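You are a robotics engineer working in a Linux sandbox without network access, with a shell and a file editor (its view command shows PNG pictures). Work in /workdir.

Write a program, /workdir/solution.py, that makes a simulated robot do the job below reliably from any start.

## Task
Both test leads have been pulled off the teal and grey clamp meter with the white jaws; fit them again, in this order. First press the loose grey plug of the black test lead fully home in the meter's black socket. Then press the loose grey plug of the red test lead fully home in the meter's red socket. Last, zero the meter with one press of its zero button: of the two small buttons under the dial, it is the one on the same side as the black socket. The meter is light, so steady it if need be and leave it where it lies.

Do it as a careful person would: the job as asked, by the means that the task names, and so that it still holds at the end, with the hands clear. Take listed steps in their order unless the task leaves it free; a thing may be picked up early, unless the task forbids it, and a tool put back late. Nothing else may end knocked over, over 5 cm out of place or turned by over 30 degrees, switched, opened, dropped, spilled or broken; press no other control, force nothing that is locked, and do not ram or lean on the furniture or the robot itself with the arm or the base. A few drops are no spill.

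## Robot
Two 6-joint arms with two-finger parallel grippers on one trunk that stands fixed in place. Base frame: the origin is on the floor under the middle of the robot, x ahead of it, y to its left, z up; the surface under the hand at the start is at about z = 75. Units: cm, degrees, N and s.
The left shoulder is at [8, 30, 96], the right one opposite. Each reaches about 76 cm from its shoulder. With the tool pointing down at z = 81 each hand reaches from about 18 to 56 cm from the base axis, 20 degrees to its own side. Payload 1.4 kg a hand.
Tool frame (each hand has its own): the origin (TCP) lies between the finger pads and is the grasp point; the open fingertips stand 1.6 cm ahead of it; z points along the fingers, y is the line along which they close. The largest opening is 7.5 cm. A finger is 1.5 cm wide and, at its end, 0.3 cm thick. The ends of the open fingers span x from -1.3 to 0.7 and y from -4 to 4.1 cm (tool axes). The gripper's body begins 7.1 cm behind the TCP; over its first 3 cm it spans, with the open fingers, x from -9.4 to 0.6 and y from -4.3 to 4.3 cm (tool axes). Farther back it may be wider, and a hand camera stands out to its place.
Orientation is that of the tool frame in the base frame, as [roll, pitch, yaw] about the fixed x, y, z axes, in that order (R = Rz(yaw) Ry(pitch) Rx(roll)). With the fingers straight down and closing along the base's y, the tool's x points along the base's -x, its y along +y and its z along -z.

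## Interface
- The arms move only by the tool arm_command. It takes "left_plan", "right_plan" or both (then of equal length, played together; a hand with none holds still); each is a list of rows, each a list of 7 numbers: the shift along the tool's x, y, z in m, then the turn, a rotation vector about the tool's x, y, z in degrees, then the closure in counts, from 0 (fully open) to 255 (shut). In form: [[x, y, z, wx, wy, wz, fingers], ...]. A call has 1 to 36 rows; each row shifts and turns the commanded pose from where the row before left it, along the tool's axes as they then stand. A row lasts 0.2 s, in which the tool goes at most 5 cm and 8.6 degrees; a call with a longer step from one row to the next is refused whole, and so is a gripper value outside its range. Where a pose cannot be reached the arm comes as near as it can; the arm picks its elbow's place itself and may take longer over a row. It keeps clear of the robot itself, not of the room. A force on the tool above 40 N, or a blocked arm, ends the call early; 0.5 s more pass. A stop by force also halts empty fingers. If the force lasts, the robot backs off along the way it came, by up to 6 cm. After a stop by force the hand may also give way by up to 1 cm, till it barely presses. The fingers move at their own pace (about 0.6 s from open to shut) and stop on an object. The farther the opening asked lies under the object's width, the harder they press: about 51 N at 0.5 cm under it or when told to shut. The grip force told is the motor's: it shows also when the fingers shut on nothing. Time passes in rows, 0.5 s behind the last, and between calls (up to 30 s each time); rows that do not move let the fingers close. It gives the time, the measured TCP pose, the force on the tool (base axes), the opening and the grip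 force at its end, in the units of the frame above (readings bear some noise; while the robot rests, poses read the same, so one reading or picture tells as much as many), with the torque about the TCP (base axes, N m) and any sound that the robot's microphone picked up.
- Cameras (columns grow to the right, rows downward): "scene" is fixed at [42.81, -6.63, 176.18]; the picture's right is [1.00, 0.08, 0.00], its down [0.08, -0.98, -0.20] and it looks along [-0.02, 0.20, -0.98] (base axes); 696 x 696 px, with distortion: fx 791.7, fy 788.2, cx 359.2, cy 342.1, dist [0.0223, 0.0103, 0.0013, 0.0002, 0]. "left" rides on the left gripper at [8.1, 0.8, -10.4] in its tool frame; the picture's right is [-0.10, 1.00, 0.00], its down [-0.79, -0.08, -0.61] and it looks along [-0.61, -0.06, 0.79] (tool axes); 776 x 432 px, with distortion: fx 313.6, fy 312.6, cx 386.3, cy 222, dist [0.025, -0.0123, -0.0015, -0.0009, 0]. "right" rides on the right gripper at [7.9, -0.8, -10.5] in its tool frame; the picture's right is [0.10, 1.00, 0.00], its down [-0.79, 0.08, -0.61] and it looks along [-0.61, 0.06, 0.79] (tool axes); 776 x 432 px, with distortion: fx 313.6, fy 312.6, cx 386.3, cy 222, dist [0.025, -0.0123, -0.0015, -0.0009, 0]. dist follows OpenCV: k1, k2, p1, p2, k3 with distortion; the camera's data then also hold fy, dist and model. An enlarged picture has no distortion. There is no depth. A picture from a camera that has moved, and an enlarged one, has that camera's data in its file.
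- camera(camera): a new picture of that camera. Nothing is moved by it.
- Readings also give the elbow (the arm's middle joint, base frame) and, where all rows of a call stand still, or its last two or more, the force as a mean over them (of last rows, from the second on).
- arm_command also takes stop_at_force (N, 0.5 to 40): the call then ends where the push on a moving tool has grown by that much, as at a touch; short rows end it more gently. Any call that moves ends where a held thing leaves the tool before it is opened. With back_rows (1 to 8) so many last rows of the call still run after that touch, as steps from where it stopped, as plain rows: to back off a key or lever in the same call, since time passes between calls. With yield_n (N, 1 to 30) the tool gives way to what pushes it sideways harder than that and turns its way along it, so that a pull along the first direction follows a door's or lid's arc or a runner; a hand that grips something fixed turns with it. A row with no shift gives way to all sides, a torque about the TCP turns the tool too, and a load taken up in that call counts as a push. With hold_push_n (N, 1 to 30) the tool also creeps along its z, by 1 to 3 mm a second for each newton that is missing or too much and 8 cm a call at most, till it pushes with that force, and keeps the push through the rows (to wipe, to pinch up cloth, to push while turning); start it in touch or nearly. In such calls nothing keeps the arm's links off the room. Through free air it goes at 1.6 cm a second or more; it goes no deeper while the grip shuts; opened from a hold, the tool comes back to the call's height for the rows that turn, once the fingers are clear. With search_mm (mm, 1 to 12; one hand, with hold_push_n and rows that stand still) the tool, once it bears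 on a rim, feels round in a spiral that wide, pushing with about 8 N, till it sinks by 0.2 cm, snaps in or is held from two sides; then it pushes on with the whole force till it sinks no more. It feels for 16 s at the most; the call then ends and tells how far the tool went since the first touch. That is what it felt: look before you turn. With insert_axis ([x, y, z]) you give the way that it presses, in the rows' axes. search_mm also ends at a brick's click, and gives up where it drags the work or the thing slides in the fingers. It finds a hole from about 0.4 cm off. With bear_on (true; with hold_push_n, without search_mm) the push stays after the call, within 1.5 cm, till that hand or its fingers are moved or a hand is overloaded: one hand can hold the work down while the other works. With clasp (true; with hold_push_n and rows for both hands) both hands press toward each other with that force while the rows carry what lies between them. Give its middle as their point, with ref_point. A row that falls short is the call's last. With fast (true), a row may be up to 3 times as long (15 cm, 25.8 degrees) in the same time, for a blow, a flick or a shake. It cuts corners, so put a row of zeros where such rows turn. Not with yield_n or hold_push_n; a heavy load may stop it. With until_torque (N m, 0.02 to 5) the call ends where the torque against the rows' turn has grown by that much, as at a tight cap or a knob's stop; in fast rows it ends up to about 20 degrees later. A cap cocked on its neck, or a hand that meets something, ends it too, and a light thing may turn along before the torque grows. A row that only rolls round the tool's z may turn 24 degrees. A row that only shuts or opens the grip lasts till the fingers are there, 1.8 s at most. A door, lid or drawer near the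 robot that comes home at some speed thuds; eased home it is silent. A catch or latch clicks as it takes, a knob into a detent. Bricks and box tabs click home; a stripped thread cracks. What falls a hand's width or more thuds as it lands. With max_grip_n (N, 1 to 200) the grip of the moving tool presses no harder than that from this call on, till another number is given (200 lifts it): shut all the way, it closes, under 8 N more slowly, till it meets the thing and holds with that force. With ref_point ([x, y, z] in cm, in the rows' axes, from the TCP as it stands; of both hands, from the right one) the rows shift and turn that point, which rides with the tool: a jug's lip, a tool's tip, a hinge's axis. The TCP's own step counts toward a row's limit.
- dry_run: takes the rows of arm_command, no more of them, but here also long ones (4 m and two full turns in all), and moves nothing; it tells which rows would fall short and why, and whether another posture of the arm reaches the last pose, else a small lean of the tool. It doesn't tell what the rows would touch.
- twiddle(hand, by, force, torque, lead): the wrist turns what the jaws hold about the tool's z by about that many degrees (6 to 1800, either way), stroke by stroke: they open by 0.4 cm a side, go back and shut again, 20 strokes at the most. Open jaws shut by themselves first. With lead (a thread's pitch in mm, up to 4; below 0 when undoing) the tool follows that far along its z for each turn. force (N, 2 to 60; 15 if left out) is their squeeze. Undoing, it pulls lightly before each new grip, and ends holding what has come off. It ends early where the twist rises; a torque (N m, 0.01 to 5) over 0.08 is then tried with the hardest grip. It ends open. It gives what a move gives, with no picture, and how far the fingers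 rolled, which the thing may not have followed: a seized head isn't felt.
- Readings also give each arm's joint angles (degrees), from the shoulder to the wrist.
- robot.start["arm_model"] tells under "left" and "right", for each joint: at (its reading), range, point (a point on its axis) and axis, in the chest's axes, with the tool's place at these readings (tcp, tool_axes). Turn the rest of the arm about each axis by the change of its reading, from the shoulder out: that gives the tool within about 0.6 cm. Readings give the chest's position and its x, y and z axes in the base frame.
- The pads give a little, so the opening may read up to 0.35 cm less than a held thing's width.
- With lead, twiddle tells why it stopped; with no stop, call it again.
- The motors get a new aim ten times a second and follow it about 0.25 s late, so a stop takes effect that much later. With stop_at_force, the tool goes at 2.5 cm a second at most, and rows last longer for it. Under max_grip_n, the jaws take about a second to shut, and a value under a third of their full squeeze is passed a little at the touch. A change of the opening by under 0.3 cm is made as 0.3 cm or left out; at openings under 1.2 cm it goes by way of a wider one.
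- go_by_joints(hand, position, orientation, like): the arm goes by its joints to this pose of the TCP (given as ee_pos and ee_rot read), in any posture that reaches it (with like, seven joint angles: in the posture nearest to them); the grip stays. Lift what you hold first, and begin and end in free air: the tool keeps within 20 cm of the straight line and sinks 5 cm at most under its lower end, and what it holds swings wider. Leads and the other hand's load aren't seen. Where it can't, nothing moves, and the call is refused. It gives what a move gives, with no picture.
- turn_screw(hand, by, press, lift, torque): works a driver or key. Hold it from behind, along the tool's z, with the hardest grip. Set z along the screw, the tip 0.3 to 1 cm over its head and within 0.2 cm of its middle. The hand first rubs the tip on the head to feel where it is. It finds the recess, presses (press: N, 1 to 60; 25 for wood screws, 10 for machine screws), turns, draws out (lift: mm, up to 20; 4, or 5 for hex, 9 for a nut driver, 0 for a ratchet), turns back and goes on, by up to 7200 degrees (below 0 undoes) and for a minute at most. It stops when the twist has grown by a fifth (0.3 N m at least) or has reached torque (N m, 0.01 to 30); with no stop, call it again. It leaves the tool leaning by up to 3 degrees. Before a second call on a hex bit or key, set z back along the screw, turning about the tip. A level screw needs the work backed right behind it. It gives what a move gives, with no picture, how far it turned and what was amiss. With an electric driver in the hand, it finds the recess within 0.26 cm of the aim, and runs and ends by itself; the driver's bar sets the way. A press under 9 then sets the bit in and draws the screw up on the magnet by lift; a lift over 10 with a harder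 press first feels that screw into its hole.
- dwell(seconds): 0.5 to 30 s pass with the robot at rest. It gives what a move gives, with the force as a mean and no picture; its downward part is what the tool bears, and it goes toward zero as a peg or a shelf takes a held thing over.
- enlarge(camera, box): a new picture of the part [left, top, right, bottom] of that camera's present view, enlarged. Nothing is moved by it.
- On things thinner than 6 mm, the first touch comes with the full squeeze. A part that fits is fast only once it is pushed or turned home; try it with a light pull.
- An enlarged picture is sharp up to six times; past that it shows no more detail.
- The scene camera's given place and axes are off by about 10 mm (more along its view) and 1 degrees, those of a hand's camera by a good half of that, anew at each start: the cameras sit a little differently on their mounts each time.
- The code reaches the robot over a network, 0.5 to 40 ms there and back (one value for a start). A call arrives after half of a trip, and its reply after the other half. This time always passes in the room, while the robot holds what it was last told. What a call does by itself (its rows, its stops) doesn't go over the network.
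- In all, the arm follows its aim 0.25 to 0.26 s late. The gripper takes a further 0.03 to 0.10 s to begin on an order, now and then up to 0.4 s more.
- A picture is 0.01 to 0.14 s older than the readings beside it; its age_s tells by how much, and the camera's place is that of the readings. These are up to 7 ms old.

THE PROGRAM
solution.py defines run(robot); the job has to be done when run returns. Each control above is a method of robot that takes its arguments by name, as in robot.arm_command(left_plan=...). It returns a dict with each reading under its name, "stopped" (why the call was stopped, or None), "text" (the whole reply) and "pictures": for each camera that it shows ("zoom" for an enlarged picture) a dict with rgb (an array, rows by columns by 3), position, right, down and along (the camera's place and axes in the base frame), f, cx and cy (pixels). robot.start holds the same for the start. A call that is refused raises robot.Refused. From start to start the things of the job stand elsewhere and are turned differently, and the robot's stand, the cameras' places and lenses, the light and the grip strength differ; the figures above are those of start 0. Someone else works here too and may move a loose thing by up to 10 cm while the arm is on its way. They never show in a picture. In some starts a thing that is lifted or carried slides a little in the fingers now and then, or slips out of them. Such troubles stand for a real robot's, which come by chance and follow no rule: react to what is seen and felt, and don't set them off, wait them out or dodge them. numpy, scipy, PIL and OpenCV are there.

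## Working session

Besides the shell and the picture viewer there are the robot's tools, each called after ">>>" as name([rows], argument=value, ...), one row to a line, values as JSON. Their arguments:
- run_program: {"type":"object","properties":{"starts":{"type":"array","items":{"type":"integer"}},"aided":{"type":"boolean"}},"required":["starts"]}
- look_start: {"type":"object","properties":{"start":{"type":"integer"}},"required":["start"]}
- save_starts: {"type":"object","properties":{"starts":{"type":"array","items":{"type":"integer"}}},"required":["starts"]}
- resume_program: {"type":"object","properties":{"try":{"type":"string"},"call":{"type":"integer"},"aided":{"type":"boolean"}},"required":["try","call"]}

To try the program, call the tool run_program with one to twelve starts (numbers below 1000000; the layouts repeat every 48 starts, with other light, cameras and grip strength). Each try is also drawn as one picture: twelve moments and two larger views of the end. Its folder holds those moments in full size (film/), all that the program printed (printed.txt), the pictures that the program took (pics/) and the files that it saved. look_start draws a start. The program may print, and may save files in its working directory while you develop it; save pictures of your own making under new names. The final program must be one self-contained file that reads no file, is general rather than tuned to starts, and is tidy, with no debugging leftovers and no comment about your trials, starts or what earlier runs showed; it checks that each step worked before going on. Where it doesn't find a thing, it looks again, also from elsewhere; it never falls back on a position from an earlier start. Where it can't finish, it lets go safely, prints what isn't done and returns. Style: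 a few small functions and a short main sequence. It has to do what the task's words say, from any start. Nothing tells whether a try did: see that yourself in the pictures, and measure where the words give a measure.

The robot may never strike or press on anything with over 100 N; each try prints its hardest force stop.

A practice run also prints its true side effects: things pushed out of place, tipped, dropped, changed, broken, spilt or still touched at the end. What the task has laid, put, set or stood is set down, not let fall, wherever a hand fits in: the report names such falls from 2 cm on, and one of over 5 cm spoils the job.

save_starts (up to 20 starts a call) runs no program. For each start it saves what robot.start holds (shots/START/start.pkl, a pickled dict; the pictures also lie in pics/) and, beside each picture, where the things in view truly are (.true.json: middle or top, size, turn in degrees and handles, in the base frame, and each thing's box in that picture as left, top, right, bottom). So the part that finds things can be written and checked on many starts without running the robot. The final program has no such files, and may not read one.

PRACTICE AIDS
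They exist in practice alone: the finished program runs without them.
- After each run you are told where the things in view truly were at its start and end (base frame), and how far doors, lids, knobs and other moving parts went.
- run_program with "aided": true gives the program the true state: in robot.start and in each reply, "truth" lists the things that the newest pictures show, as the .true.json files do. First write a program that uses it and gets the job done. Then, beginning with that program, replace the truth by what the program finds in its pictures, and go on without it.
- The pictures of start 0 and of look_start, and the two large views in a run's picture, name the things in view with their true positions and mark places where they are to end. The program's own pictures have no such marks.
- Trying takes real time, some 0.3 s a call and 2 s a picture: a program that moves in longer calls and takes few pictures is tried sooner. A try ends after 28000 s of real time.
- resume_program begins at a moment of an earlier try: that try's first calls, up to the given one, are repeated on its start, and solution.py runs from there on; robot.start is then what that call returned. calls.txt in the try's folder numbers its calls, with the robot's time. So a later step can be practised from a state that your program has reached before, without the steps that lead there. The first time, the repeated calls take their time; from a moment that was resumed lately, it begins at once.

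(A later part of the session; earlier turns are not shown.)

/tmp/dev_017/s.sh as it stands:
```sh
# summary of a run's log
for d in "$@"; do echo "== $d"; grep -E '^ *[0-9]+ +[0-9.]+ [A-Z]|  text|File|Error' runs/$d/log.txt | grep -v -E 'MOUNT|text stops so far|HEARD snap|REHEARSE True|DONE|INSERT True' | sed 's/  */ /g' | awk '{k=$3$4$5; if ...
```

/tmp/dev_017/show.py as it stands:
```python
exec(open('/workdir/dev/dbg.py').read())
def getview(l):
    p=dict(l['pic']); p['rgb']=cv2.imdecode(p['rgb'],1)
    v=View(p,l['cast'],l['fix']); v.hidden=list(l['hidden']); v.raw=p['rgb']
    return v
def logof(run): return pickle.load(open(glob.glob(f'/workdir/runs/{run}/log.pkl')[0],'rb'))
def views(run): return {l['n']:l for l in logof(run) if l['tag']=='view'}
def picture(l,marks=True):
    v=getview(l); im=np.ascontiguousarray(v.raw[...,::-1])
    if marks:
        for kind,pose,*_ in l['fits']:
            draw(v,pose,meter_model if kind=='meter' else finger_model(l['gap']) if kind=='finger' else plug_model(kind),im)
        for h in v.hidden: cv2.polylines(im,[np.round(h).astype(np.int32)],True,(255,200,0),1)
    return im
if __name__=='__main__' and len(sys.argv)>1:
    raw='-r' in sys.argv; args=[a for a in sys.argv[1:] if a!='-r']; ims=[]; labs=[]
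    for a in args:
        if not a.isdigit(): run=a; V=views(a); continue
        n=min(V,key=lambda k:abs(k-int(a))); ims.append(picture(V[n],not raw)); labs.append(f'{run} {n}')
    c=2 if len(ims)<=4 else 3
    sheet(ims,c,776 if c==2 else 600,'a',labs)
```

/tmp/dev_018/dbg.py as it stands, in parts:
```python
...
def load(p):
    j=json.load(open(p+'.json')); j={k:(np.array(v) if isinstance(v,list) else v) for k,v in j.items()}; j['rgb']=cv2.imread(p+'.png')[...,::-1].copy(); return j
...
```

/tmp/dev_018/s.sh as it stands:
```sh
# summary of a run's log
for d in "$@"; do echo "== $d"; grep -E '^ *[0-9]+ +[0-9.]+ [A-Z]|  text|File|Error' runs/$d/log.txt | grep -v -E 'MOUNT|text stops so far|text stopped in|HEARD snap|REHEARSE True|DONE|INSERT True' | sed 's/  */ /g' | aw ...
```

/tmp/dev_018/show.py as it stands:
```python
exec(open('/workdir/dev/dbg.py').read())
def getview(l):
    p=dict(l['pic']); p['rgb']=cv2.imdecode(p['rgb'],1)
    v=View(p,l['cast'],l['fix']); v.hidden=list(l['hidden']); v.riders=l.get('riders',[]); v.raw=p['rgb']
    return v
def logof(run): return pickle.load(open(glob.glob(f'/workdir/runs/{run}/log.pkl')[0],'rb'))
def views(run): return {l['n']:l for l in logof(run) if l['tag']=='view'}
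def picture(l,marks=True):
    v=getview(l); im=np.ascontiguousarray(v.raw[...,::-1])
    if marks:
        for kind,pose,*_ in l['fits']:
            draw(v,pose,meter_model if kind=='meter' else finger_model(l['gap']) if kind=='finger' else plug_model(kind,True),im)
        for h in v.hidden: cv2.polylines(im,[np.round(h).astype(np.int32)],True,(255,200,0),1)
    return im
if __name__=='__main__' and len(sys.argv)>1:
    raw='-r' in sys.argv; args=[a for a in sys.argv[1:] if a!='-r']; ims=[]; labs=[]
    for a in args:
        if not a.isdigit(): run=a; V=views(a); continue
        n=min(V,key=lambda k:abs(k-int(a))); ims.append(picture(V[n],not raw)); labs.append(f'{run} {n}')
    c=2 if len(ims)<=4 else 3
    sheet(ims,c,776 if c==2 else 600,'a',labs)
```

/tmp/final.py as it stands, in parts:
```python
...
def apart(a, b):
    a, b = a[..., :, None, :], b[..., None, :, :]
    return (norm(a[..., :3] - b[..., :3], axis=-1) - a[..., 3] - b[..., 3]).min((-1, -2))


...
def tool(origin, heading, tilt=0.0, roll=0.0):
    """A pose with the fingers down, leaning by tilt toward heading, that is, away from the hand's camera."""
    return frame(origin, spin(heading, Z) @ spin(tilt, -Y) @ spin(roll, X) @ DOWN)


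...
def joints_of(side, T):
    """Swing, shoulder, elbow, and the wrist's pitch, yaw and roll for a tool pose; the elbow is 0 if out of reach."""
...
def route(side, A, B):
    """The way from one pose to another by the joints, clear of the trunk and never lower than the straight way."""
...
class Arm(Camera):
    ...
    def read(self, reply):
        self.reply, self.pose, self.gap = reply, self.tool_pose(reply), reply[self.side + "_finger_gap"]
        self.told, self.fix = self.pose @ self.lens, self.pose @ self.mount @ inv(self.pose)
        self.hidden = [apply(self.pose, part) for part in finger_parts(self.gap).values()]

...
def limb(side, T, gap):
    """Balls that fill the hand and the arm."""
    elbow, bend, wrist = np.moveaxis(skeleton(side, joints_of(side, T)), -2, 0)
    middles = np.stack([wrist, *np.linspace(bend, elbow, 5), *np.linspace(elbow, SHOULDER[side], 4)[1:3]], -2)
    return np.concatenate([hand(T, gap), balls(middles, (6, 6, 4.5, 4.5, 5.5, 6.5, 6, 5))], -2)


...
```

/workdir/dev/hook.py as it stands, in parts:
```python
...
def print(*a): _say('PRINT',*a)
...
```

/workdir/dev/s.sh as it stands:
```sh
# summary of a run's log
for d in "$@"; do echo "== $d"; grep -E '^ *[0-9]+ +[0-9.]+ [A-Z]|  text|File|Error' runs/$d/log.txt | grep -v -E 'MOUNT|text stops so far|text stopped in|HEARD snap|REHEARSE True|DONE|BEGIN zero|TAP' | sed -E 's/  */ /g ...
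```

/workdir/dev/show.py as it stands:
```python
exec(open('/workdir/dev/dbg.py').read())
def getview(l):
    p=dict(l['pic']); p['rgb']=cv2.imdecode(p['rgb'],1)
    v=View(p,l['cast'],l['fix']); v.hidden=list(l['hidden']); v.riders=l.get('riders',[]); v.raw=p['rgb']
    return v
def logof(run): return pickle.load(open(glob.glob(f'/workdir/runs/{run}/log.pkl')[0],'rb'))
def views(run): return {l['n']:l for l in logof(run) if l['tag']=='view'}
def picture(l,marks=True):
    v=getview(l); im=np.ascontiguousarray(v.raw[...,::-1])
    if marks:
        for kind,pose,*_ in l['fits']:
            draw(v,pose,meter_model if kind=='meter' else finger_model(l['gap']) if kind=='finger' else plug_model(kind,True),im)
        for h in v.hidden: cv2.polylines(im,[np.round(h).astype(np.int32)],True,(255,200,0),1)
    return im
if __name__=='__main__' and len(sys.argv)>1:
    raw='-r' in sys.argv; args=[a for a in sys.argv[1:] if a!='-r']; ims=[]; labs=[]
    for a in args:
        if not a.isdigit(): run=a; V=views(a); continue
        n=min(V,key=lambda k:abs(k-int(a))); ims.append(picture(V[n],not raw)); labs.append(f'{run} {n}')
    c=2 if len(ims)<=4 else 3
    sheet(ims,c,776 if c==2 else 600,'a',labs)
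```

```bash
cd /workdir; cat dev/e12*.py 2>/dev/null | head -120; cat dev/t41.py; sh dev/s.sh 028_start23 028_start28 028_start29
```

```text
SH=np.eye(6)[1]
def _js(arm): return joints_of(arm.side,arm.aim)
def _wind(arm,F): return -F*levers(arm.side,arm.pose,TIP)[:,2]/np.radians(100)/STIFFNESS
def _fast(arm,q,more=()):
    T=pose_at(arm.side,q); arm.play(steps(arm.aim,T,14.5,25)+list(more),fast=True)
def sE(arm,spot):
    for _ in range(30):
        if _clicks(arm): break
        arm.nudge(_step(arm,spot,0.06))
def sN(arm,spot):
    for _ in range(30):
        if _clicks(arm): break
        arm.play([pose_at(arm.side,_js(arm)+0.1*SH)])
def sX(arm,spot): _fast(arm,_js(arm)+_wind(arm,11))
def sY(arm,spot): _fast(arm,_js(arm)+_wind(arm,18))
def sZ(arm,spot): _fast(arm,joints_of(arm.side,_goal(arm,_step(arm,spot,0.7)))+_wind(arm,11))
def sU(arm,spot): _fast(arm,_js(arm)+_wind(arm,14)*[1,1,1,0.4,0.4,0.4])
def run(robot):
    bench=Bench(robot); bench.survey(); out=[]
    bench.seated={'black':SEATS['black'][25],'red':SEATS['red'][35]}; bench.seated_parts=lambda:[]
    rng=np.random.default_rng(int(bench.meter[0,3]*100)); tried=[]
    bench.doubt=lambda what,poses:sum(3*ramp(degrees_between(poses,T),60,0) for T in tried)
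    for k in range(2):
        line=''
        try:
            arm=bench.use(min(SHOULDER,key=lambda side:choose_press(bench,side)[0])); arm.opening=0
            cost,press=choose_press(bench,arm.side); tried.append(press); need(cost<HOPELESS,'reach')
            arm.travel(hover(arm.side,bench.meters[arm.side]@press)); meter=bench.sight_meter(arm)
            line=f"{arm.side[0]} h{heading_of(press):.0f} t{np.degrees(np.arcsin(-press[2,0])):.0f}:"
            close_in(meter,lambda:press,-Z,[(3.5,0.5)]); follow=meter.follow
            for j,s in enumerate([s for _ in range(4) for s in rng.permutation([sE,sN,sX,sY,sZ,sU])]):
              try:
                once=[j%2==0]
                meter.follow=lambda:once.pop() and follow() if once else None
                spot=close_in(meter,lambda:press,-Z,[(1.0,0.25)])
                arm.link.sounds=''
                if s is not sZ: _near(arm,spot,0.5)
                early=_clicks(arm)
                if not early: s(arm,spot)
                c=_clicks(arm); d=inv(meter.pose)[:3,:3]@(_tip(arm)-spot); F=arm.reply[arm.side+'_force'][2]
                arm.flinch()
                line+=f" {'n' if early else s.__name__[1]}{c}"+(f"+{_clicks(arm)-c}" if _clicks(arm)>c else '')
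                out.append(dict(k=k,side=arm.side,press=press,s='near' if early else s.__name__,f='f4',c=c,total=_clicks(arm),d=d,F=F))
              except Trouble as t:
                line+=f' [{s.__name__} {str(t)[:20]}]'; arm.flinch()
            arm.release()
        except Trouble as t:
            line+=f'trouble {t}'; arm.release()
        out.append(line)
    import pickle; pickle.dump(out,open('out.pkl','wb'))
# tap traces
exec(open('/workdir/dev/dbg.py').read())
import re
for d in sorted(sum((glob.glob(f'/workdir/runs/{a}*') for a in sys.argv[1:]),[])):
    T=open(d+'/log.txt').read().split('\n'); L=pickle.load(open(d+'/log.pkl','rb'))
    for i,l in enumerate(T):
        if l.endswith(' TAP'):
            n0=int(l.split()[0]); M=[f for v in L if v['tag']=='view' and v['n']<=n0 for f in v['fits'] if f[0]=='meter'][-1][1]
            j=i+1
            while j<len(T) and (' nudge' in T[j] or ' move ' in T[j] and ' nudge' in T[j-1] or 'HEARD' in T[j] or 'HEARD' in T[j-1]): j+=1
            n1=int(T[j-1].split()[0]); mv=[v for v in L if v['tag']=='move' and n0<v['n']<=n1]
            heard=[(int(x.split()[0])-n0,x.count('click')) for x in T[i:j+3] if 'HEARD' in x]
            P=np.array([apply(inv(M),apply(v['pose'],TIP))-ZERO for v in mv]); R=inv(M)@mv[0]['pose']
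            print(d[-11:],mv[0]['side'][0],f'h{heading_of(R):.0f} t{np.degrees(np.arcsin(-R[2,0])):.0f} r{np.degrees(np.arcsin(R[2,1])):.0f}',heard,len(mv),'z',' '.join(f'{z*100:.0f}' for z in P[-16:,2]),'xy',P[-1,:2])
== 028_start23

17 SURVEY [48.16 6.41 78.1 ] h166 
26 PLUG black [41.06 0.72 75.08] h-136 ease 7 
28 GRASP left seat [41. 0.47 75.02] h-136 cost 0.3 flip 0 h-136 t6 r2 right 0 | 34 TAKEN 0.99 | 41 CARRY yaw 102 h-100 t15 r-0 | 51 PRESS 16 | 56 INSERT True
61 SURVEY [48.22 6.5 78.1 ] h167 
70 PLUG red [44.54 -9.08 75.03] h117 ease 61 
72 GRASP left seat [44.28 -9.26 75.28] h116 cost 6.1 flip 1 h-64 t36 r-4 right 0 | 81 TAKEN 0.96
98 PRINT AGAIN: the meter is not where it was. | 98 BEGIN lay_down
116 SURVEY [46.48 21.15 78.1 ] h-135 
125 PLUG red [57.6 17.94 75.17] h161 ease 30 
127 GRASP left seat [57.66 17.48 75.11] h160 cost 12.3 flip 1 h-24 t18 r7 right 0 | 135 TAKEN 0.96 | 142 CARRY yaw -84 h-41 t42 r-2
154 PRINT AGAIN: the meter is not where it was. | 154 BEGIN lay_down
171 SURVEY [41.96 25.22 78.1 ] h-110 
180 PLUG red [39.58 28.85 75.02] h163 ease 65 
182 GRASP left lay down [39.78 28.56 75.66] h163 cost 53.3 flip 1 h-15 t14 r-30 right 0 | 188 TAKEN 0.53
191 PRINT AGAIN: the plug has to be put down and taken anew. | 191 BEGIN lay_down
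204 SURVEY [41.96 25.21 78.1 ] h-111 
213 PLUG red [55.71 23.25 75.11] h-180 ease 6 
215 GRASP left seat [55.71 22.68 75.18] h-180 cost 19.9 flip 1 h-1 t19 r4 right 10 | 221 TAKEN 0.99 | 237 CARRY yaw -90 h17 t2 r-3 | 247 PRESS 16 | 252 INSERT True
263 SURVEY [32.28 27.42 78.1 ] h-72  | 283 HEARD click, click
289 SURVEY [32.29 27.42 78.1 ] h-72  | 289 END
== 028_start28

13 SURVEY [44.21 0.2 78.1 ] h-178 
26 PLUG black [29.33 -9.91 75.23] h-176 free 6 ease 3 lacks 27 
28 GRASP right seat [ 27.26 -11.09 75.85] h-178 cost 20.1 flip 0 h166 t6 r24 right 0 | 34 TAKEN 0.97 | 36 BEGIN draw_lead | 55 CARRY yaw 132 h-46 t39 r1 | 86 PRESS 16 | 91 INSERT True
95 SURVEY [44.21 -0.08 78.1 ] h-179 
104 PLUG red [ 35.34 -17.93 75.03] h52 ease -124 
106 GRASP right seat [ 33.17 -19.05 75.28] h50 cost 5.8 flip 0 h50 t-2 r-0 right 0 | 112 TAKEN 0.97
127 PRINT AGAIN: the meter does not stay in its place. | 127 BEGIN lay_down
140 SURVEY [43.74 3.18 78.1 ] h-157 
149 PLUG red [36.16 8.78 75.38] h-13 ease -40 
151 GRASP right hand over [33.93 8.72 75.77] h-15 cost 21.7 flip 0 h-12 t14 r30 right 0 | 155 TAKEN 0.55 | 158 BEGIN hand_over
160 STOPPED stopped in row 1 (right hand): the held thing left the tool; the commanded pose is now the measured one
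160 PRINT AGAIN: the right arm has stopped in row 1 (right hand): the held thing left the tool; the commanded pose is now the measured one.
166 SURVEY [43.75 3.18 78.1 ] h-157 
175 PLUG red [36.78 9.37 75.46] h-21 ease -29 
177 GRASP left hand over [35.01 6.93 75.93] h-20 cost 25.4 flip 0 h-20 t14 r0 right 0 | 183 TAKEN 0.55 | 186 BEGIN hand_over | 197 TAKEN 0.97
201 STOPPED stopped in row 9 (left hand): the arm was blocked (forearm on the other arm); the commanded pose is now the measured one
201 text the left forearm leant on something, up to 19 N / stopped in row 9 (left hand): the arm was blocked (forearm on the other arm); the commanded pose is now the measured one
201 PRINT AGAIN: the left arm has stopped in row 9 (left hand): the arm was blocked (forearm on the other arm); the commanded pose is now the measured one.
203 text the left forearm leant on something, up to 12 N | 203 BEGIN lay_down
254 SURVEY [ 39.76 -11.69 78.31] h118 
263 PLUG red [ 45.62 -11.51 75.68] h-102 ease -50 
265 GRASP right hand over [ 43.77 -12.21 75.82] h-103 cost 29.1 flip 1 h77 t25 r0 right 0 | 271 TAKEN 0.47
274 STOPPED stopped in row 4 (right hand): the held thing left the tool; the commanded pose is now the measured one
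274 PRINT AGAIN: the right arm has stopped in row 4 (right hand): the held thing left the tool; the commanded pose is now the measured one.
279 SURVEY [ 41.48 -10.71 78.1 ] h120 
288 PLUG red [ 45.78 -12.36 75.56] h-109 ease -42 
290 GRASP right hand over [ 43.75 -13.27 75.7 ] h-111 cost 33.6 flip 1 h69 t44 r-0 right 0 | 298 TAKEN 0.47 | 301 BEGIN hand_over | 315 TAKEN 1.01 | 326 CARRY yaw 162 h-83 t28 r1 | 342 PRESS 16 | 347 INSERT True
349 LATE
== 028_start29

13 SURVEY [62.85 -7.44 78.1 ] h8 
22 PLUG black [45.53 -5.11 75.05] h117 ease 79 
24 GRASP left seat [45.35 -5.57 74.61] h119 cost 17.9 flip 1 h-61 t47 r-1 right 0 | 32 TAKEN 0.99
39 PRINT AGAIN: the socket is out of reach with this grasp. | 40 BEGIN lay_down
56 SURVEY [62.85 -7.44 78.1 ] h8 
65 PLUG black [ 48.24 -14.82 75.11] h136 ease 42 
67 GRASP right seat [ 48.35 -14.23 75.9 ] h137 cost 13.7 flip 1 h-39 t48 r14 right 0 | 75 TAKEN 0.99 | 82 CARRY yaw -174 h20 t31 r-6
186 PRINT AGAIN: the hand does not come to its place. | 186 BEGIN lay_down
199 SURVEY [62.61 -7.46 78.1 ] h8 
208 PLUG black [52.4 -8.3 75.12] h168 ease 12 
210 GRASP right seat [52.56 -7.7 76.11] h168 cost 23.9 flip 1 h-13 t51 r-3 right 0 | 216 TAKEN 0.99
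220 PRINT AGAIN: the socket is out of reach with this grasp. | 220 BEGIN lay_down
233 SURVEY [62.61 -7.46 78.1 ] h8 
242 PLUG black [ 48.39 -14.28 75.11] h133 ease 74 
244 GRASP right seat [ 48.57 -13.67 75.87] h134 cost 27.6 flip 1 h-41 t46 r17 right 20 | 252 TAKEN 0.99
259 PRINT AGAIN: the socket is out of reach with this grasp. | 259 BEGIN lay_down
273 SURVEY [62.61 -7.46 78.1 ] h8 
282 PLUG black [47.32 -5.69 75.48] h-165 ease -15 
284 GRASP left hand over [47.61 -6.02 75.2 ] h-163 cost 31.6 flip 1 h17 t42 r-0 right 0 | 291 TAKEN 0.53
294 STOPPED stopped in row 4 (left hand): the held thing left the tool; the commanded pose is now the measured one
294 PRINT AGAIN: the left arm has stopped in row 4 (left hand): the held thing left the tool; the commanded pose is now the measured one.
299 SURVEY [62.61 -7.46 78.1 ] h8 
308 PLUG black [42.16 -9.59 75.13] h-169 ease -5 
312 GRASP right lay down [42.4 -8.92 75.48] h-168 cost 50.0 flip 1 h3 t14 r-18 right 0 | 318 TAKEN 0.62
321 PRINT AGAIN: the plug has to be put down and taken anew. | 321 BEGIN lay_down
334 SURVEY [62.61 -7.46 78.1 ] h8 
343 PLUG black [ 49.82 -12.59 75.51] h-175 ease -2 
345 GRASP left hand over [ 50.16 -13.1 75.12] h-173 cost 37.6 flip 1 h6 t47 r-10 right 0 | 356 TAKEN 0.5 | 359 BEGIN hand_over
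364 PRINT AGAIN: the plug is not where it was. | 366 BEGIN lay_down
378 SURVEY [62.61 -7.46 78.1 ] h8 
387 PLUG black [40.81 3.39 75.2 ] h150 ease 56 
389 GRASP right seat [40.81 4.65 75.6 ] h151 cost 29.9 flip 0 h152 t16 r-3 right 28
394 LATE
```

```bash
cd /workdir; sh dev/s.sh 028_start32; grep -n -E "fit (scene|left|right) (red|black)" runs/028_start32/log.txt | sed -n 1,60p | cut -c1-150 | sed -E 's/  */ /g' | head -50; grep -A8 "def _near" dev/e1[01].py | head -20
```

```text
== 028_start32

15 SURVEY [46.41 -9.61 78.1 ] h7 
24 PLUG black [41.96 15.37 75.02] h123 ease -4 
26 GRASP left seat [40.43 14.78 74.92] h121 cost 1.5 flip 1 h-59 t23 r-1 right 0 | 32 TAKEN 0.99 | 39 CARRY yaw 120 h-49 t20 r2 | 55 PRESS 16 | 60 INSERT True
65 SURVEY [46.44 -9.59 78.1 ] h7 
120 PLUG red [34.74 -7.97 75.25] h160 ease -4 
124 PRINT AGAIN: the plug is not where it was.
127 SURVEY [46.43 -9.59 78.1 ] h7 
182 PLUG red [34.71 -8.01 75.26] h159 ease -3 
184 PRINT AGAIN: the plug is not where it was.
187 SURVEY [46.43 -9.59 78.1 ] h7 
242 PLUG red [35.04 -7.31 74.48] h160 ease -4 
244 GRASP right seat [33.67 -6.97 75.37] h159 cost 14.2 flip 1 h-21 t24 r3 right 0 | 250 TAKEN 1.03 | 260 CARRY yaw -90 h91 t26 r-1
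270 LATE
13: 22 13.0 fit scene black [42.01 15.34 74.52] z[-0.01 0.05 1. ] h123 0.99 165 moved [-0.26 0.27 -0.48] 4
16: 26 37.3 fit left black [40.43 14.78 74.92] z[ 0.04 -0.01 1. ] h121 0.94 115 moved [-1.54 -0.59 -0.09] 5
20: 28 43.4 fit left black [40.73 14.5 74.99] z[0. 0.04 1. ] h122 0.94 111 moved [ 0.3 -0.28 0.06] 4
23: 30 44.6 fit left black [40.76 14.44 74.98] z[-0. 0.05 1. ] h122 0.93 115 moved [ 0.03 -0.06 -0.01] 1
29: 34 49.5 fit left black [40.07 15.58 77.36] z[0. 0.04 1. ] h123 0.93 56 moved [-0.02 0.02 -0.09] 2
31: 36 51.0 fit left black [38.73 17.1 81.69] z[0.02 0.04 1. ] h123 0.94 56 moved [ 0.02 -0.01 0.03] 0
34: 39 54.1 fit left black [43.81 -8.23 83.1 ] z[-0.02 -0.03 1. ] h133 0.91 55 moved [-0.01 0.03 0. ] 0
38: 41 58.5 fit left black [ 45.36 -10.19 79.65] z[-0.01 -0.04 1. ] h126 0.82 48 moved [ 0.02 0.01 -0.02] 0
43: 44 61.1 fit left black [45.5 -9.63 79.88] z[ 0. -0.02 1. ] h126 0.89 55 moved [-0.02 0. 0.02] 0
48: 47 63.5 fit left black [ 45.82 -10.16 80.82] z[-0.01 -0.01 1. ] h126 0.90 54 moved [-0.01 -0.02 0. ] 0
53: 50 65.5 fit left black [ 45.72 -10.03 79.28] z[-0.01 -0.01 1. ] h126 0.83 52 moved [-0.01 0.03 -0.02] 0
58: 53 67.6 fit left black [ 45.87 -10.13 78.73] z[-0.02 -0. 1. ] h126 0.72 42 moved [-0.02 -0.03 0.03] 0
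64: 56 75.1 fit left black [ 45.68 -10.16 78.62] z[-0.02 -0. 1. ] h125 0.75 44 moved [ 0.04 0.02 -0. ] 0
77: 72 89.9 fit scene red [34.92 -8.04 71.48] z[-0.04 0.25 0.97] h160 0.52 97 moved [-0.26 -1.95 -3.52] 34
78: 73 89.9 fit scene red [ 30.84 -17.13 91.74] z[0.15 0.09 0.98] h176 0.40 77 moved [-0.09 8.25 16.74] 11
79: 74 89.9 fit scene red [ 26.28 -23.6 77.92] z[-0.01 -0.08 1. ] h-9 0.32 60 moved [0.2 1.86 2.92] 10
80: 75 89.9 fit scene red [30.76 -6.59 71.47] z[-0.21 0.31 0.93] h-15 0.29 53 moved [-0.31 -2.53 -3.53] 56
81: 76 89.9 fit scene red [64.31 -4.32 83.13] z[ 0.31 -0.27 0.91] h-151 0.28 51 moved [-2.84 2.39 8.13] 19
82: 77 89.9 fit scene red [64.4 -7.48 68.48] z[0.13 0.3 0.94] h3 0.36 69 moved [ 2.33 -1.64 -6.52] 25
83: 78 89.9 fit scene red [ 26.53 -24.84 75.76] z[0.18 0.04 0.98] h-14 0.29 56 moved [-0.07 -0. 0.76] 27
84: 79 89.9 fit scene red [34.91 -8.03 71.53] z[-0.05 0.25 0.97] h160 0.51 95 moved [-0.46 -1.75 -3.47] 50
85: 80 89.9 fit scene red [ 38.11 -22.05 79.98] z[-0.1 -0.43 0.9 ] h-159 0.29 51 moved [-0.66 2.5 4.98] 24
86: 81 89.9 fit scene red [65.15 3.41 68.94] z[ 0.45 -0.17 -0.88] h91 0.43 65 moved [ 2.42 -1.14 -6.06] 94
87: 82 89.9 fit scene red [ 31.21 -18.56 87.85] z[-0.12 -0.56 0.82] h-178 0.41 73 moved [ 0.12 6.42 12.85] 24
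88: 83 89.9 fit scene red [67.89 -6.74 70.57] z[-0.53 0.31 0.79] h-170 0.35 68 moved [ 0.41 -0.25 -4.43] 77
90: 94 164.8 fit left red [60.09 5.89 75.19] z[-0.28 -0.06 0.96] h96 0.38 60 moved [-0.39 1.44 0.19] 38
91: 95 164.8 fit left red [64. -7.62 75.6 ] z[ 0.16 -0.09 0.98] h-142 0.36 63 moved [-0.43 0.28 0.6 ] 13
92: 96 164.8 fit left red [67.36 5.12 69.21] z[-0.63 0.1 0.77] h-100 0.41 79 moved [ 6.48 -3.94 -5.79] 32
93: 97 164.8 fit left red [ 62.97 -22.23 73.99] z[ 0.17 -0.95 0.27] h179 0.49 62 moved [ 1.93 -2.19 -1.01] 86
94: 98 164.8 fit left red [55.8 9.45 79.58] z[-0.3 -0.51 0.81] h122 0.41 44 moved [-10.09 6.11 4.58] 61
95: 99 164.8 fit left red [ 73.7 -18.16 67.6 ] z[ 0.2 -0.24 0.95] h-143 0.50 90 moved [10.08 -6.3 -7.4 ] 158
96:100 164.8 fit left red [54.73 7.57 80.35] z[-0.27 0.62 0.74] h60 0.40 76 moved [-5.39 3.82 5.35] 33
97:101 164.8 fit left red [66.52 -9.15 74.37] z[-0.64 -0.5 0.58] h-68 0.44 55 moved [ 1.44 -0.85 -0.63] 21
98:102 164.8 fit left red [65.25 7.54 74.87] z[-0.36 -0.53 0.76] h-59 0.38 47 moved [ 0.63 0.09 -0.13] 37
99:103 164.8 fit left red [20.46 12.85 76.13] z[0.94 0.3 0.17] h32 0.20 29 moved [0.33 0.39 1.13] 29
100:104 164.8 fit left red [61.88 4.87 74.95] z[-0.96 0.21 0.21] h80 0.47 86 moved [-4.12 1.89 -0.05] 58
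101:105 164.8 fit left red [ 66.07 -13.84 73.23] z[0.36 0.88 0.32] h-14 0.37 51 moved [ 2.7 -2.26 -1.77] 38
104:117 249.1 fit right red [34.74 -7.97 75.25] z[-0.02 -0.01 1. ] h160 0.66 123 moved [-0. -0.88 0.25] 20
108:122 268.6 fit right red [34.62 -7.49 76.69] z[-0.81 0.11 0.58] h158 0.61 109 moved [-0.12 0.48 1.43] 54
110:124 280.9 fit right red [33.37 -7.88 72.43] z[ 0.02 -0.14 0.99] h159 0.49 93 moved [-1.25 -0.39 -4.26] 58
116:134 291.9 fit scene red [34.92 -8.07 71.38] z[-0.05 0.25 0.97] h160 0.51 95 moved [-0.26 -1.98 -3.62] 34
117:135 291.9 fit scene red [ 26.16 -27.05 73.48] z[0. 0.62 0.79] h7 0.34 65 moved [ 0.08 -1.6 -1.52] 39
118:136 291.9 fit scene red [ 30.77 -17.19 91.66] z[0.19 0.11 0.98] h175 0.40 76 moved [-0.15 8.19 16.66] 13
119:137 291.9 fit scene red [30.64 -7.07 69.25] z[-0.13 0.21 0.97] h-18 0.30 57 moved [-0.43 -3.01 -5.75] 51
120:138 291.9 fit scene red [64.22 -4.64 83.83] z[-0.57 -0.34 0.75] h-126 0.30 52 moved [-2.93 2.07 8.83] 64
121:139 291.9 fit scene red [64.23 -7.49 68.51] z[-0.02 0.28 0.96] h6 0.37 71 moved [ 2.17 -1.65 -6.49] 24
122:140 291.9 fit scene red [ 26.96 -22.9 78.27] z[-0.04 -0.8 0.6 ] h-25 0.31 51 moved [0.36 1.94 3.27] 45
123:141 291.9 fit scene red [34.91 -7.99 71.66] z[-0.04 0.25 0.97] h160 0.51 94 moved [-0.46 -1.71 -3.34] 50
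124:142 291.9 fit scene red [ 38.06 -22.17 79.74] z[-0.06 -0.42 0.9 ] h-162 0.28 50 moved [-0.71 2.38 4.74] 28
125:143 291.9 fit scene red [65.28 3.35 68.55] z[ 0.45 -0.18 -0.87] h91 0.45 67 moved [ 2.54 -1.2 -6.45] 94
```

```bash
cd /workdir; python3 dev/show.py 028_start23 -r 70 71 82 84 
```

```text
(no output)
```

View /workdir/viz/a.png

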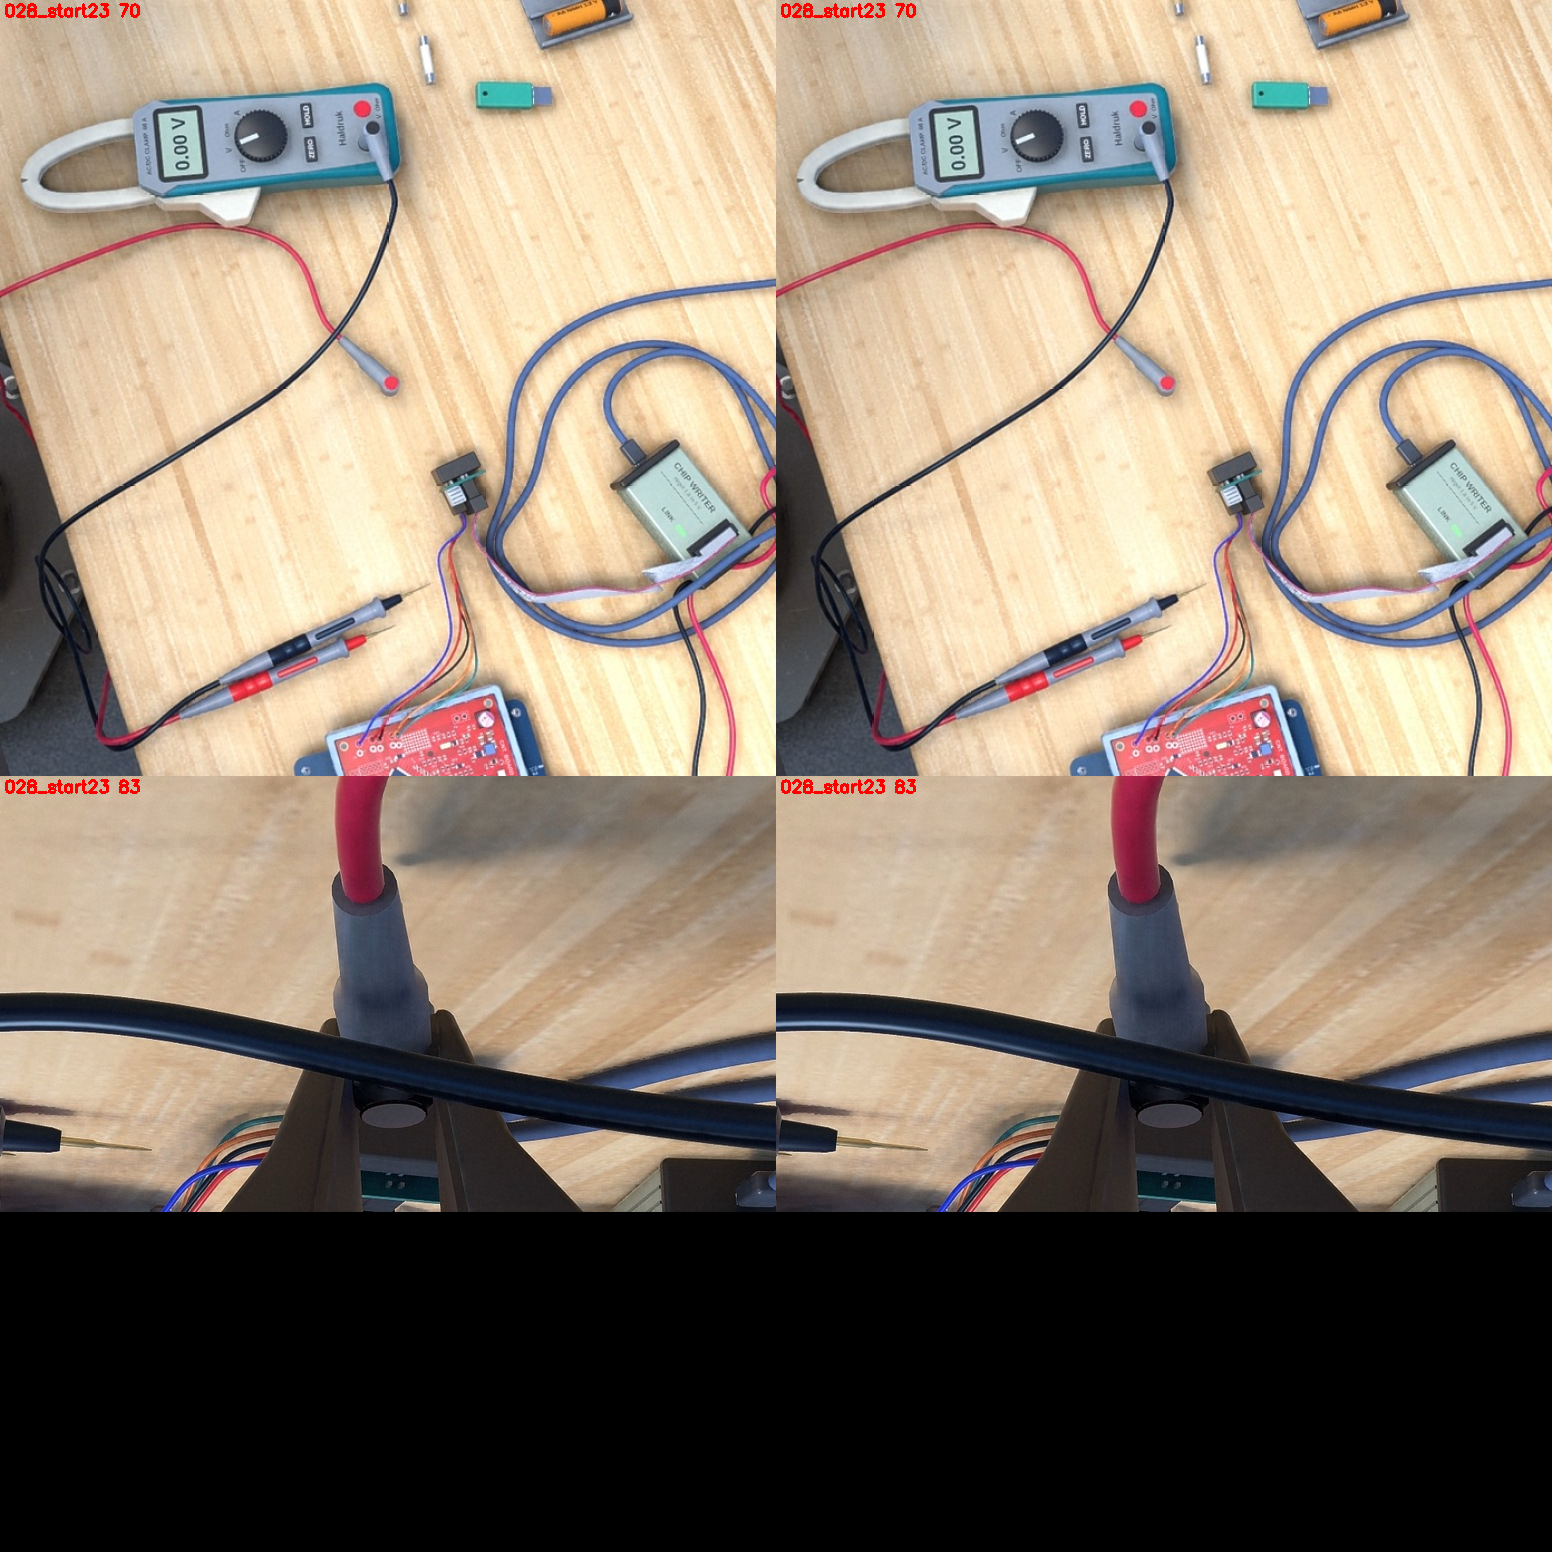

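```bash
cd /workdir; python3 dev/show.py 028_start32 72 117 122 124 246 252; grep -h -A7 "def _near" dev/e*.py | head -9
```

```text
def _near(arm,spot,h):
    for _ in range(8):
        ahead=(spot-_tip(arm))@arm.way
        if ahead<h or _clicks(arm): return
        arm.nudge(_step(arm,spot,min(0.3,ahead-h+0.12)))
def _up(arm,T): return steps(T,pose_at(arm.side, joints_of(arm.side, arm.pose) - 3 * np.eye(6)[1]),3,8)
def sA(arm,spot):
    for _ in range(18):
--
```

View /workdir/viz/a.png

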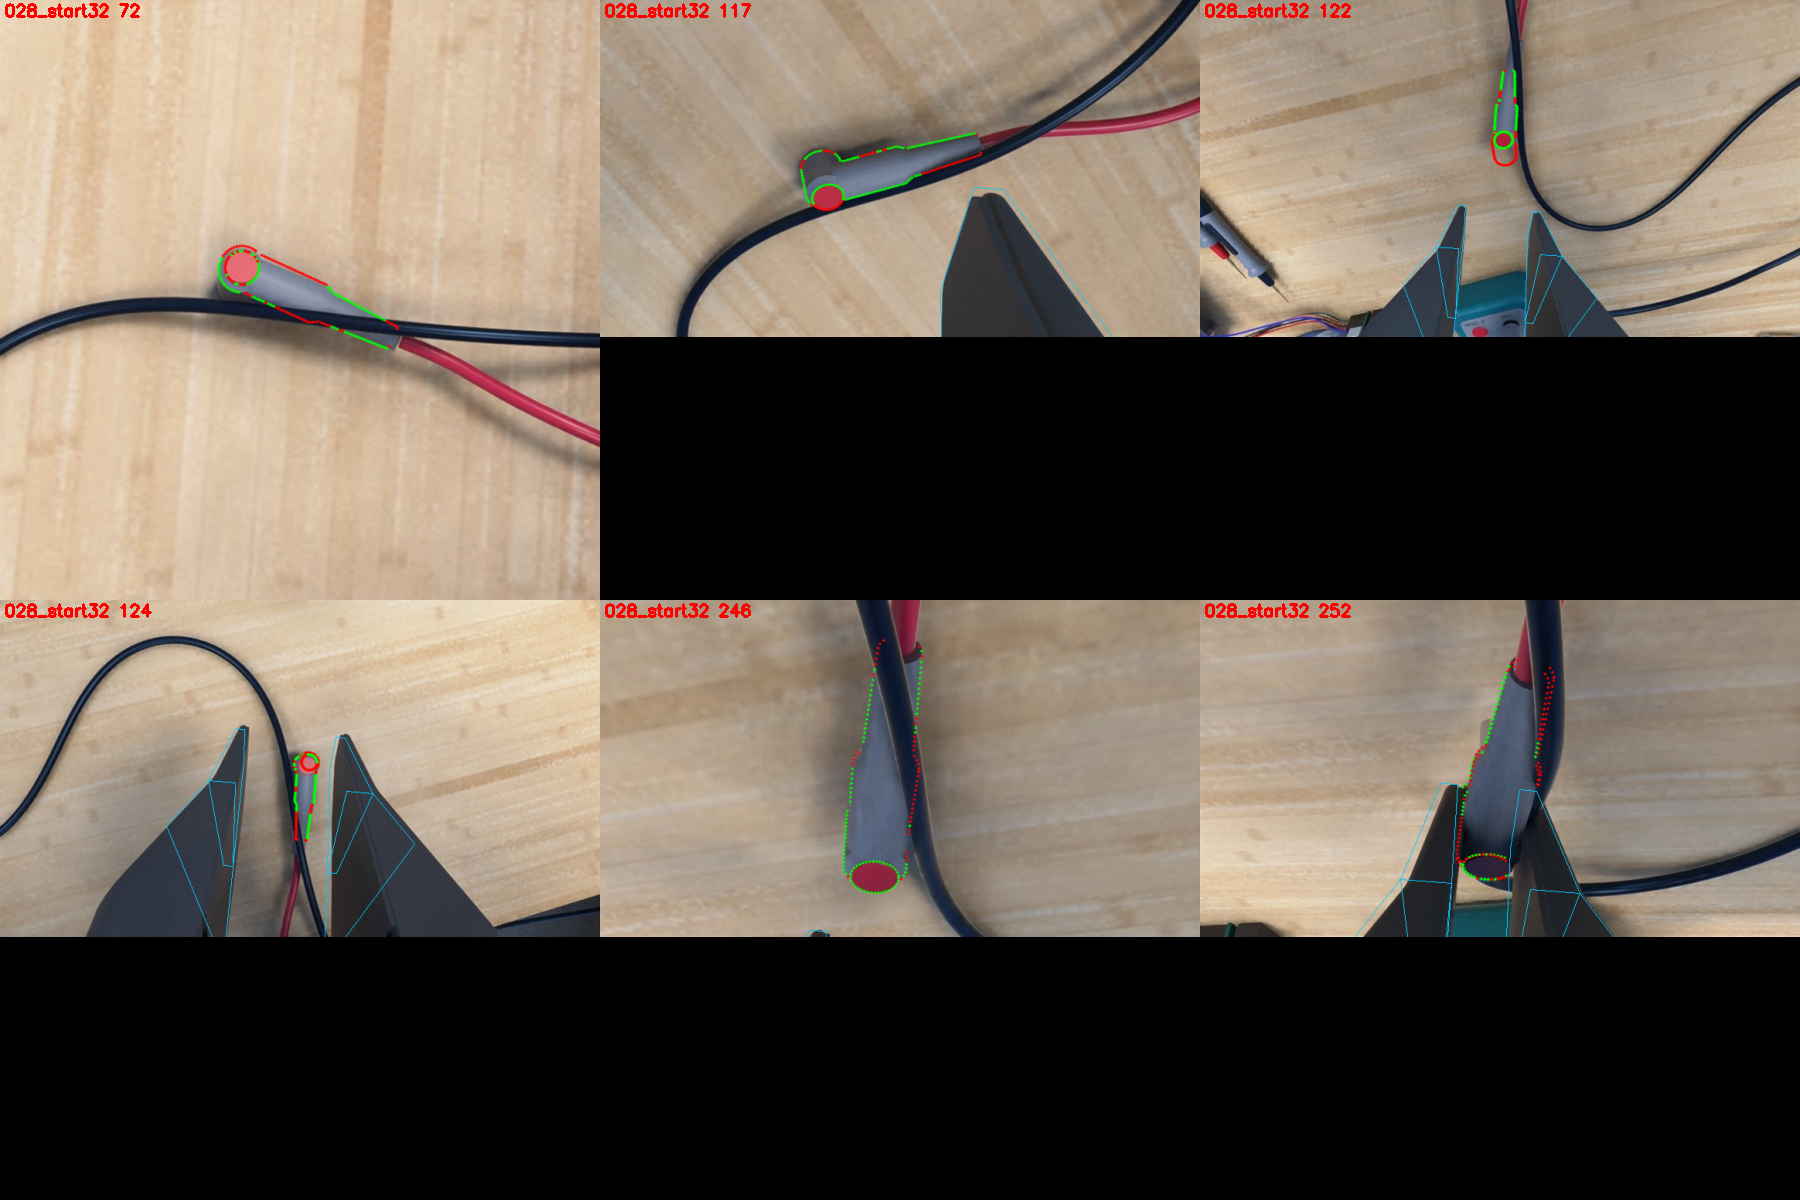

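```bash
cd /workdir; cat > dev/t42.py <<'E'
exec(open('/workdir/dev/dbg.py').read())
L=pickle.load(open('/workdir/runs/028_start28/log.pkl','rb'))
mv=[l for l in L if l['tag']=='move' and 185<=l['n']<=201]
g=[l for l in mv if l['side']=='left'][-1]; t=[l for l in mv if l['side']=='right'][-1]
print(g['n'],g['aim'][:3,3],joints_of('left',g['aim']),t['aim'][:3,3],joints_of('right',t['aim']))
rest=tool((25,45,94),35,15); R=route('left',g['aim'],rest)
print(apart(limb('left',R,1.2),limb('right',t['aim'],1))[::2]); print(R[::4,:3,3])
E
python3 dev/t42.py; sed -n '/^19[5-9] \|^20[0-3] /p' runs/028_start28/log.txt | cut -c1-170; cat dev/dbg.py | head -30; cat dev/t36.py
```

```text
200 [ 30.14 -14.37  91.19] [-80.95  44.58  82.27  -8.8   64.93  67.08] [ 39.07 -11.51  88.97] [ 25.18  22.57  83.67  49.3   19.61 -45.38]
[ 5.15  5.37  3.06  1.43 -0.21 -2.16 -2.91 -2.74 -0.46  0.61  2.52  4.9   7.5  10.2  12.93 15.66 18.35 20.98 23.55 26.03 28.43 30.73 32.93 35.03 37.01 38.88 40.64 42.28
 42.71 42.41 42.  ]
[[ 30.14 -14.37  91.19]
 [ 35.52 -10.52  91.57]
 [ 40.11  -5.91  91.86]
 [ 43.81  -0.71  92.07]
 [ 46.51   4.9   92.22]
 [ 48.19  10.72  92.33]
 [ 48.83  16.54  92.4 ]
 [ 48.49  22.16  92.48]
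 [ 47.25  27.41  92.66]
 [ 45.23  32.13  92.85]
 [ 42.57  36.2   93.03]
 [ 39.43  39.52  93.22]
 [ 36.01  42.04  93.4 ]
 [ 32.48  43.77  93.58]
 [ 29.01  44.74  93.77]
 [ 25.76  45.03  93.95]]
195 403.2  fit right red [ 39.25 -11.06  87.73] z[-0.01 -0.36  0.93] h-109 0.95 105 moved [ 0.04 -0.02  0.  ] 0
195 403.2  nudge [ 0.05  0.86 -2.15]
196 405.7   move r 9 [ 39.34 -11.51  89.53] h74 t22 r5 lag [-0.27  0.   -0.56] F [ 0.1 -0.4  0.9] gap 2.18 lee34
197 407.0   move r 3 [ 39.27 -11.51  89.51] h74 t22 r6 lag [-0.2   0.   -0.54] F [ 1.7 -0.2  2.4] gap 0.97 lee34
197 407.0 TAKEN 0.97
198 408.3   move l 3 [ 35.5  -15.28  89.58] h-144 t-15 r67 lag [-0.35 -0.15 -0.24] F [-0.3  0.9  0.7] gap 1.25 lee14
199 409.8   move l 5 [ 30.75 -14.67  90.16] h-145 t-15 r67 lag [-0.31  0.09  0.66] F [ 1.9 -6.2 -3.7] gap 1.25 lee4
200 410.6   move l 1 [ 30.47 -14.51  90.61] h-145 t-15 r67 lag [-0.33  0.14  0.58] F [ 1.8 -2.5 -3.8] gap 1.25 lee5
201 412.8 STOPPED stopped in row 9 (left hand): the arm was blocked (forearm on the other arm); the commanded pose is now the measured one
201 412.8   text the left forearm leant on something, up to 19 N / stopped in row 9 (left hand): the arm was blocked (forearm on the other arm); the commanded pose is now
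201 412.8 PRINT Starting this step again: the left arm has stopped in row 9 (left hand): the arm was blocked (forearm on the other arm); the commanded pose is now the mea
202 414.3   move l 3 [44.61  2.2  90.27] h-96 t-6 r56 lag [ 0.    0.   -0.05] F [ 1.1 -2.4 -0.2] gap 7.49 lee34
203 418.6   text the left forearm leant on something, up to 12 N
203 418.6   move l 19 [25.08 45.2  94.03] h35 t15 r0 lag [-0.08 -0.2  -0.03] F [2.3 0.7 0.3] gap 7.49 lee15
203 418.6 BEGIN lay_down
import pickle,json,time,sys,glob
for n in ('p1_geom','p2_shapes','p3_vision','p4_arm','p5_plan','sheet'): exec(open(f'/workdir/dev/{n}.py').read())
np.set_printoptions(precision=2, suppress=True, linewidth=170)
def load(p):
    j=json.load(open(p+'.json')); j={k:(np.array(v) if isinstance(v,list) else v) for k,v in j.items()}; j['rgb']=cv2.imread(p+'.png')[...,::-1].copy(); return j
def undist(p):
    K=np.array([[p['f'],0,p['cx']],[0,p['fy'],p['cy']],[0,0,1]]); K2=K.copy(); K2[1,1]=p['f']
    q=dict(p); q['rgb']=cv2.undistort(p['rgb'],K,np.array(p['dist']),None,K2); return q
def pose_of(r,hand): return frame(r[hand+'_ee_pos'],Rotation.from_euler('xyz',r[hand+'_ee_rot'],degrees=True).as_matrix())
def draw(view,pose,model,im=None,reach=3):
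    if im is None: im=np.ascontiguousarray(np.clip(view.rgb[...,::-1]*165,0,255).astype(np.uint8))
    f=match(view,pose,model,reach)
    if f is None: return im
    P,N,E,W=f; uv=view.project(apply(pose,P)); m=abs(((uv-E)*N).sum(1))
    for p,w,e in zip(uv,W,m): cv2.circle(im,(int(p[0]*16),int(p[1]*16)),18,(0,255,0) if w>.5 and e<1.3 else (0,0,255),-1,cv2.LINE_AA,4)
    return im

def bundle(items,params,free,make,model_of,install,reaches=(5,4,3,2.5,2.5),dof=6,prior=None,sig=None):
    """items: [view,pose,key]; make(params,key)->parts; install(params) sets globals"""
    from scipy.sparse import lil_matrix
    p0=dict(params)
    for reach in reaches:
        install(params); D=[]
        for v,pose,key in items:
            TRACE.clear(); f=match(v,pose,model_of(key),reach); D.append((f,list(TRACE)))
        def res(x,raw=False):
            p=dict(params); p.update(zip(free,x[:len(free)])); out=[]; cache={}
            for i,((v,pose,key),(f,tr)) in enumerate(zip(items,D)):
                if key not in cache: cache[key]=make(p,key)
                parts=cache[key]; s=np.zeros(6); s[:dof]=x[len(free)+dof*i:len(free)+dof*i+dof]
# scene hunts on enlargements cut from the start pictures
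exec(open('/workdir/dev/dbg.py').read())
S={**pickle.load(open('dev/scene0.pkl','rb')),**pickle.load(open('dev/scene1.pkl','rb'))}
class L:
    def __init__(s,st): s.start=st; s.p=undist(st['pictures']['scene'])
    def call(s,_,camera,box):
        p=dict(s.p); k=696/(box[2]-box[0]); p['rgb']=cv2.resize(p['rgb'][box[1]:box[3],box[0]:box[2]],(696,696),interpolation=cv2.INTER_CUBIC); p['f']*=k; p['cx']=(p['cx']-box[0]+.5)*k-.5; p['cy']=(p['cy']-box[1]+.5)*k-.5
        return {'pictures':{'zoom':p}}
for s in map(int,sys.argv[1:]):
    st=pickle.load(open(f'shots/{s}/start.pkl','rb')); st['pictures']['scene']=load(glob.glob(f'shots/{s}/pics/*scene.png')[0][:-4]); cam=Camera(L(st),'scene'); o=S[s][2]; out=f'{s}'
    for n,th in (('meter',THE_METER),*THE_PLUG.items()):
        t=time.time(); cam.recognise_=cam.recognise; first=[]
        def rec(thing,g,*a,**k): first.append(g); return cam.recognise_(thing,g,*a,**k) if thing is THE_METER else g
        cam.recognise=rec; T=cam.hunt(th,(31,55),(-24,0,24),12); cam.recognise=cam.recognise_
        out+=f' {n} '+('NONE' if T is None else f'{norm((first[0]-o[n])[:2,3]):.1f}')+f' {time.time()-t:.0f}s'
    print(out,flush=True)
```

```bash
cd /workdir; python3 - <<'E'
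import pickle,glob,numpy as np
np.set_printoptions(precision=2,suppress=True)
for d in sorted(glob.glob('runs/029_*/out.pkl')):
    o=[x for x in pickle.load(open(d,'rb')) if isinstance(x,dict) and x['s']=='sN']
    print(d[5:16],' '.join(f"{x['d']} F{x['F']:.0f}" for x in o))
E
python3 dev/t41.py 028 | cut -c1-170
```

```text
029_start2/ [-0.26 -0.04 -0.02] F2 [-0.09  0.06  0.1 ] F1 [-0.13  0.11  0.07] F2
029_start26 [ 0.   -0.03  0.05] F3 [0.03 0.27 0.04] F2 [-0.04  0.04  0.1 ] F3 [-0.    0.1   0.09] F3 [0.06 0.11 0.05] F2 [0.01 0.2  0.05] F2 [0.06 0.12 0.05] F1 [0.04 0.13 0.06] F2
029_start3/ 
029_start9/ [0.3  0.04 0.05] F3 [-0.02  0.09  0.18] F2 [ 0.28 -0.22  0.14] F2 [-0.01 -0.11  0.04] F3 [-0.11  0.03  0.01] F2 [ 0.29 -0.07  0.08] F1 [-0.01  0.06  0.05] F1
028_start21 l h-96 t17 r1 [(15, 1)] 16 z 85 73 51 42 34 33 25 20 16 16 13 12 12 11 10 578 xy [-0.54 -1.61]
028_start23 l h84 t10 r-0 [(10, 2)] 11 z 77 56 51 43 27 16 14 13 13 10 334 xy [0.89 1.44]
028_start26 l h-96 t11 r1 [(6, 2)] 7 z 88 60 33 20 23 15 487 xy [-0.59 -1.43]
028_start27 l h-96 t10 r0 [(11, 1)] 12 z 75 58 41 41 28 28 28 20 19 10 8 461 xy [-1.68 -0.18]
028_start30 l h-98 t10 r-12 [(12, 1)] 13 z 104 86 62 37 36 35 24 23 21 21 21 18 585 xy [-1.28  0.28]
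028_start31 l h-96 t11 r1 [] 48 z 12 13 12 11 11 8 9 8 8 7 8 7 7 6 6 5 xy [-0.02 -0.04]
028_start31 l h-145 t10 r0 [(9, 1)] 10 z 66 44 40 18 10 9 7 2 -5 447 xy [-0.35 -1.28]
028_start33 l h-96 t17 r0 [(8, 1)] 9 z 48 47 48 29 9 9 9 14 582 xy [-0.62 -1.01]
028_start34 l h-52 t52 r7 [(13, 1)] 14 z 70 49 26 25 33 34 31 29 25 25 25 27 20 709 xy [ 1.58 -1.1 ]
028_start35 r h94 t9 r-12 [(7, 1)] 8 z 72 40 17 14 16 17 8 548 xy [1.73 1.12]
```

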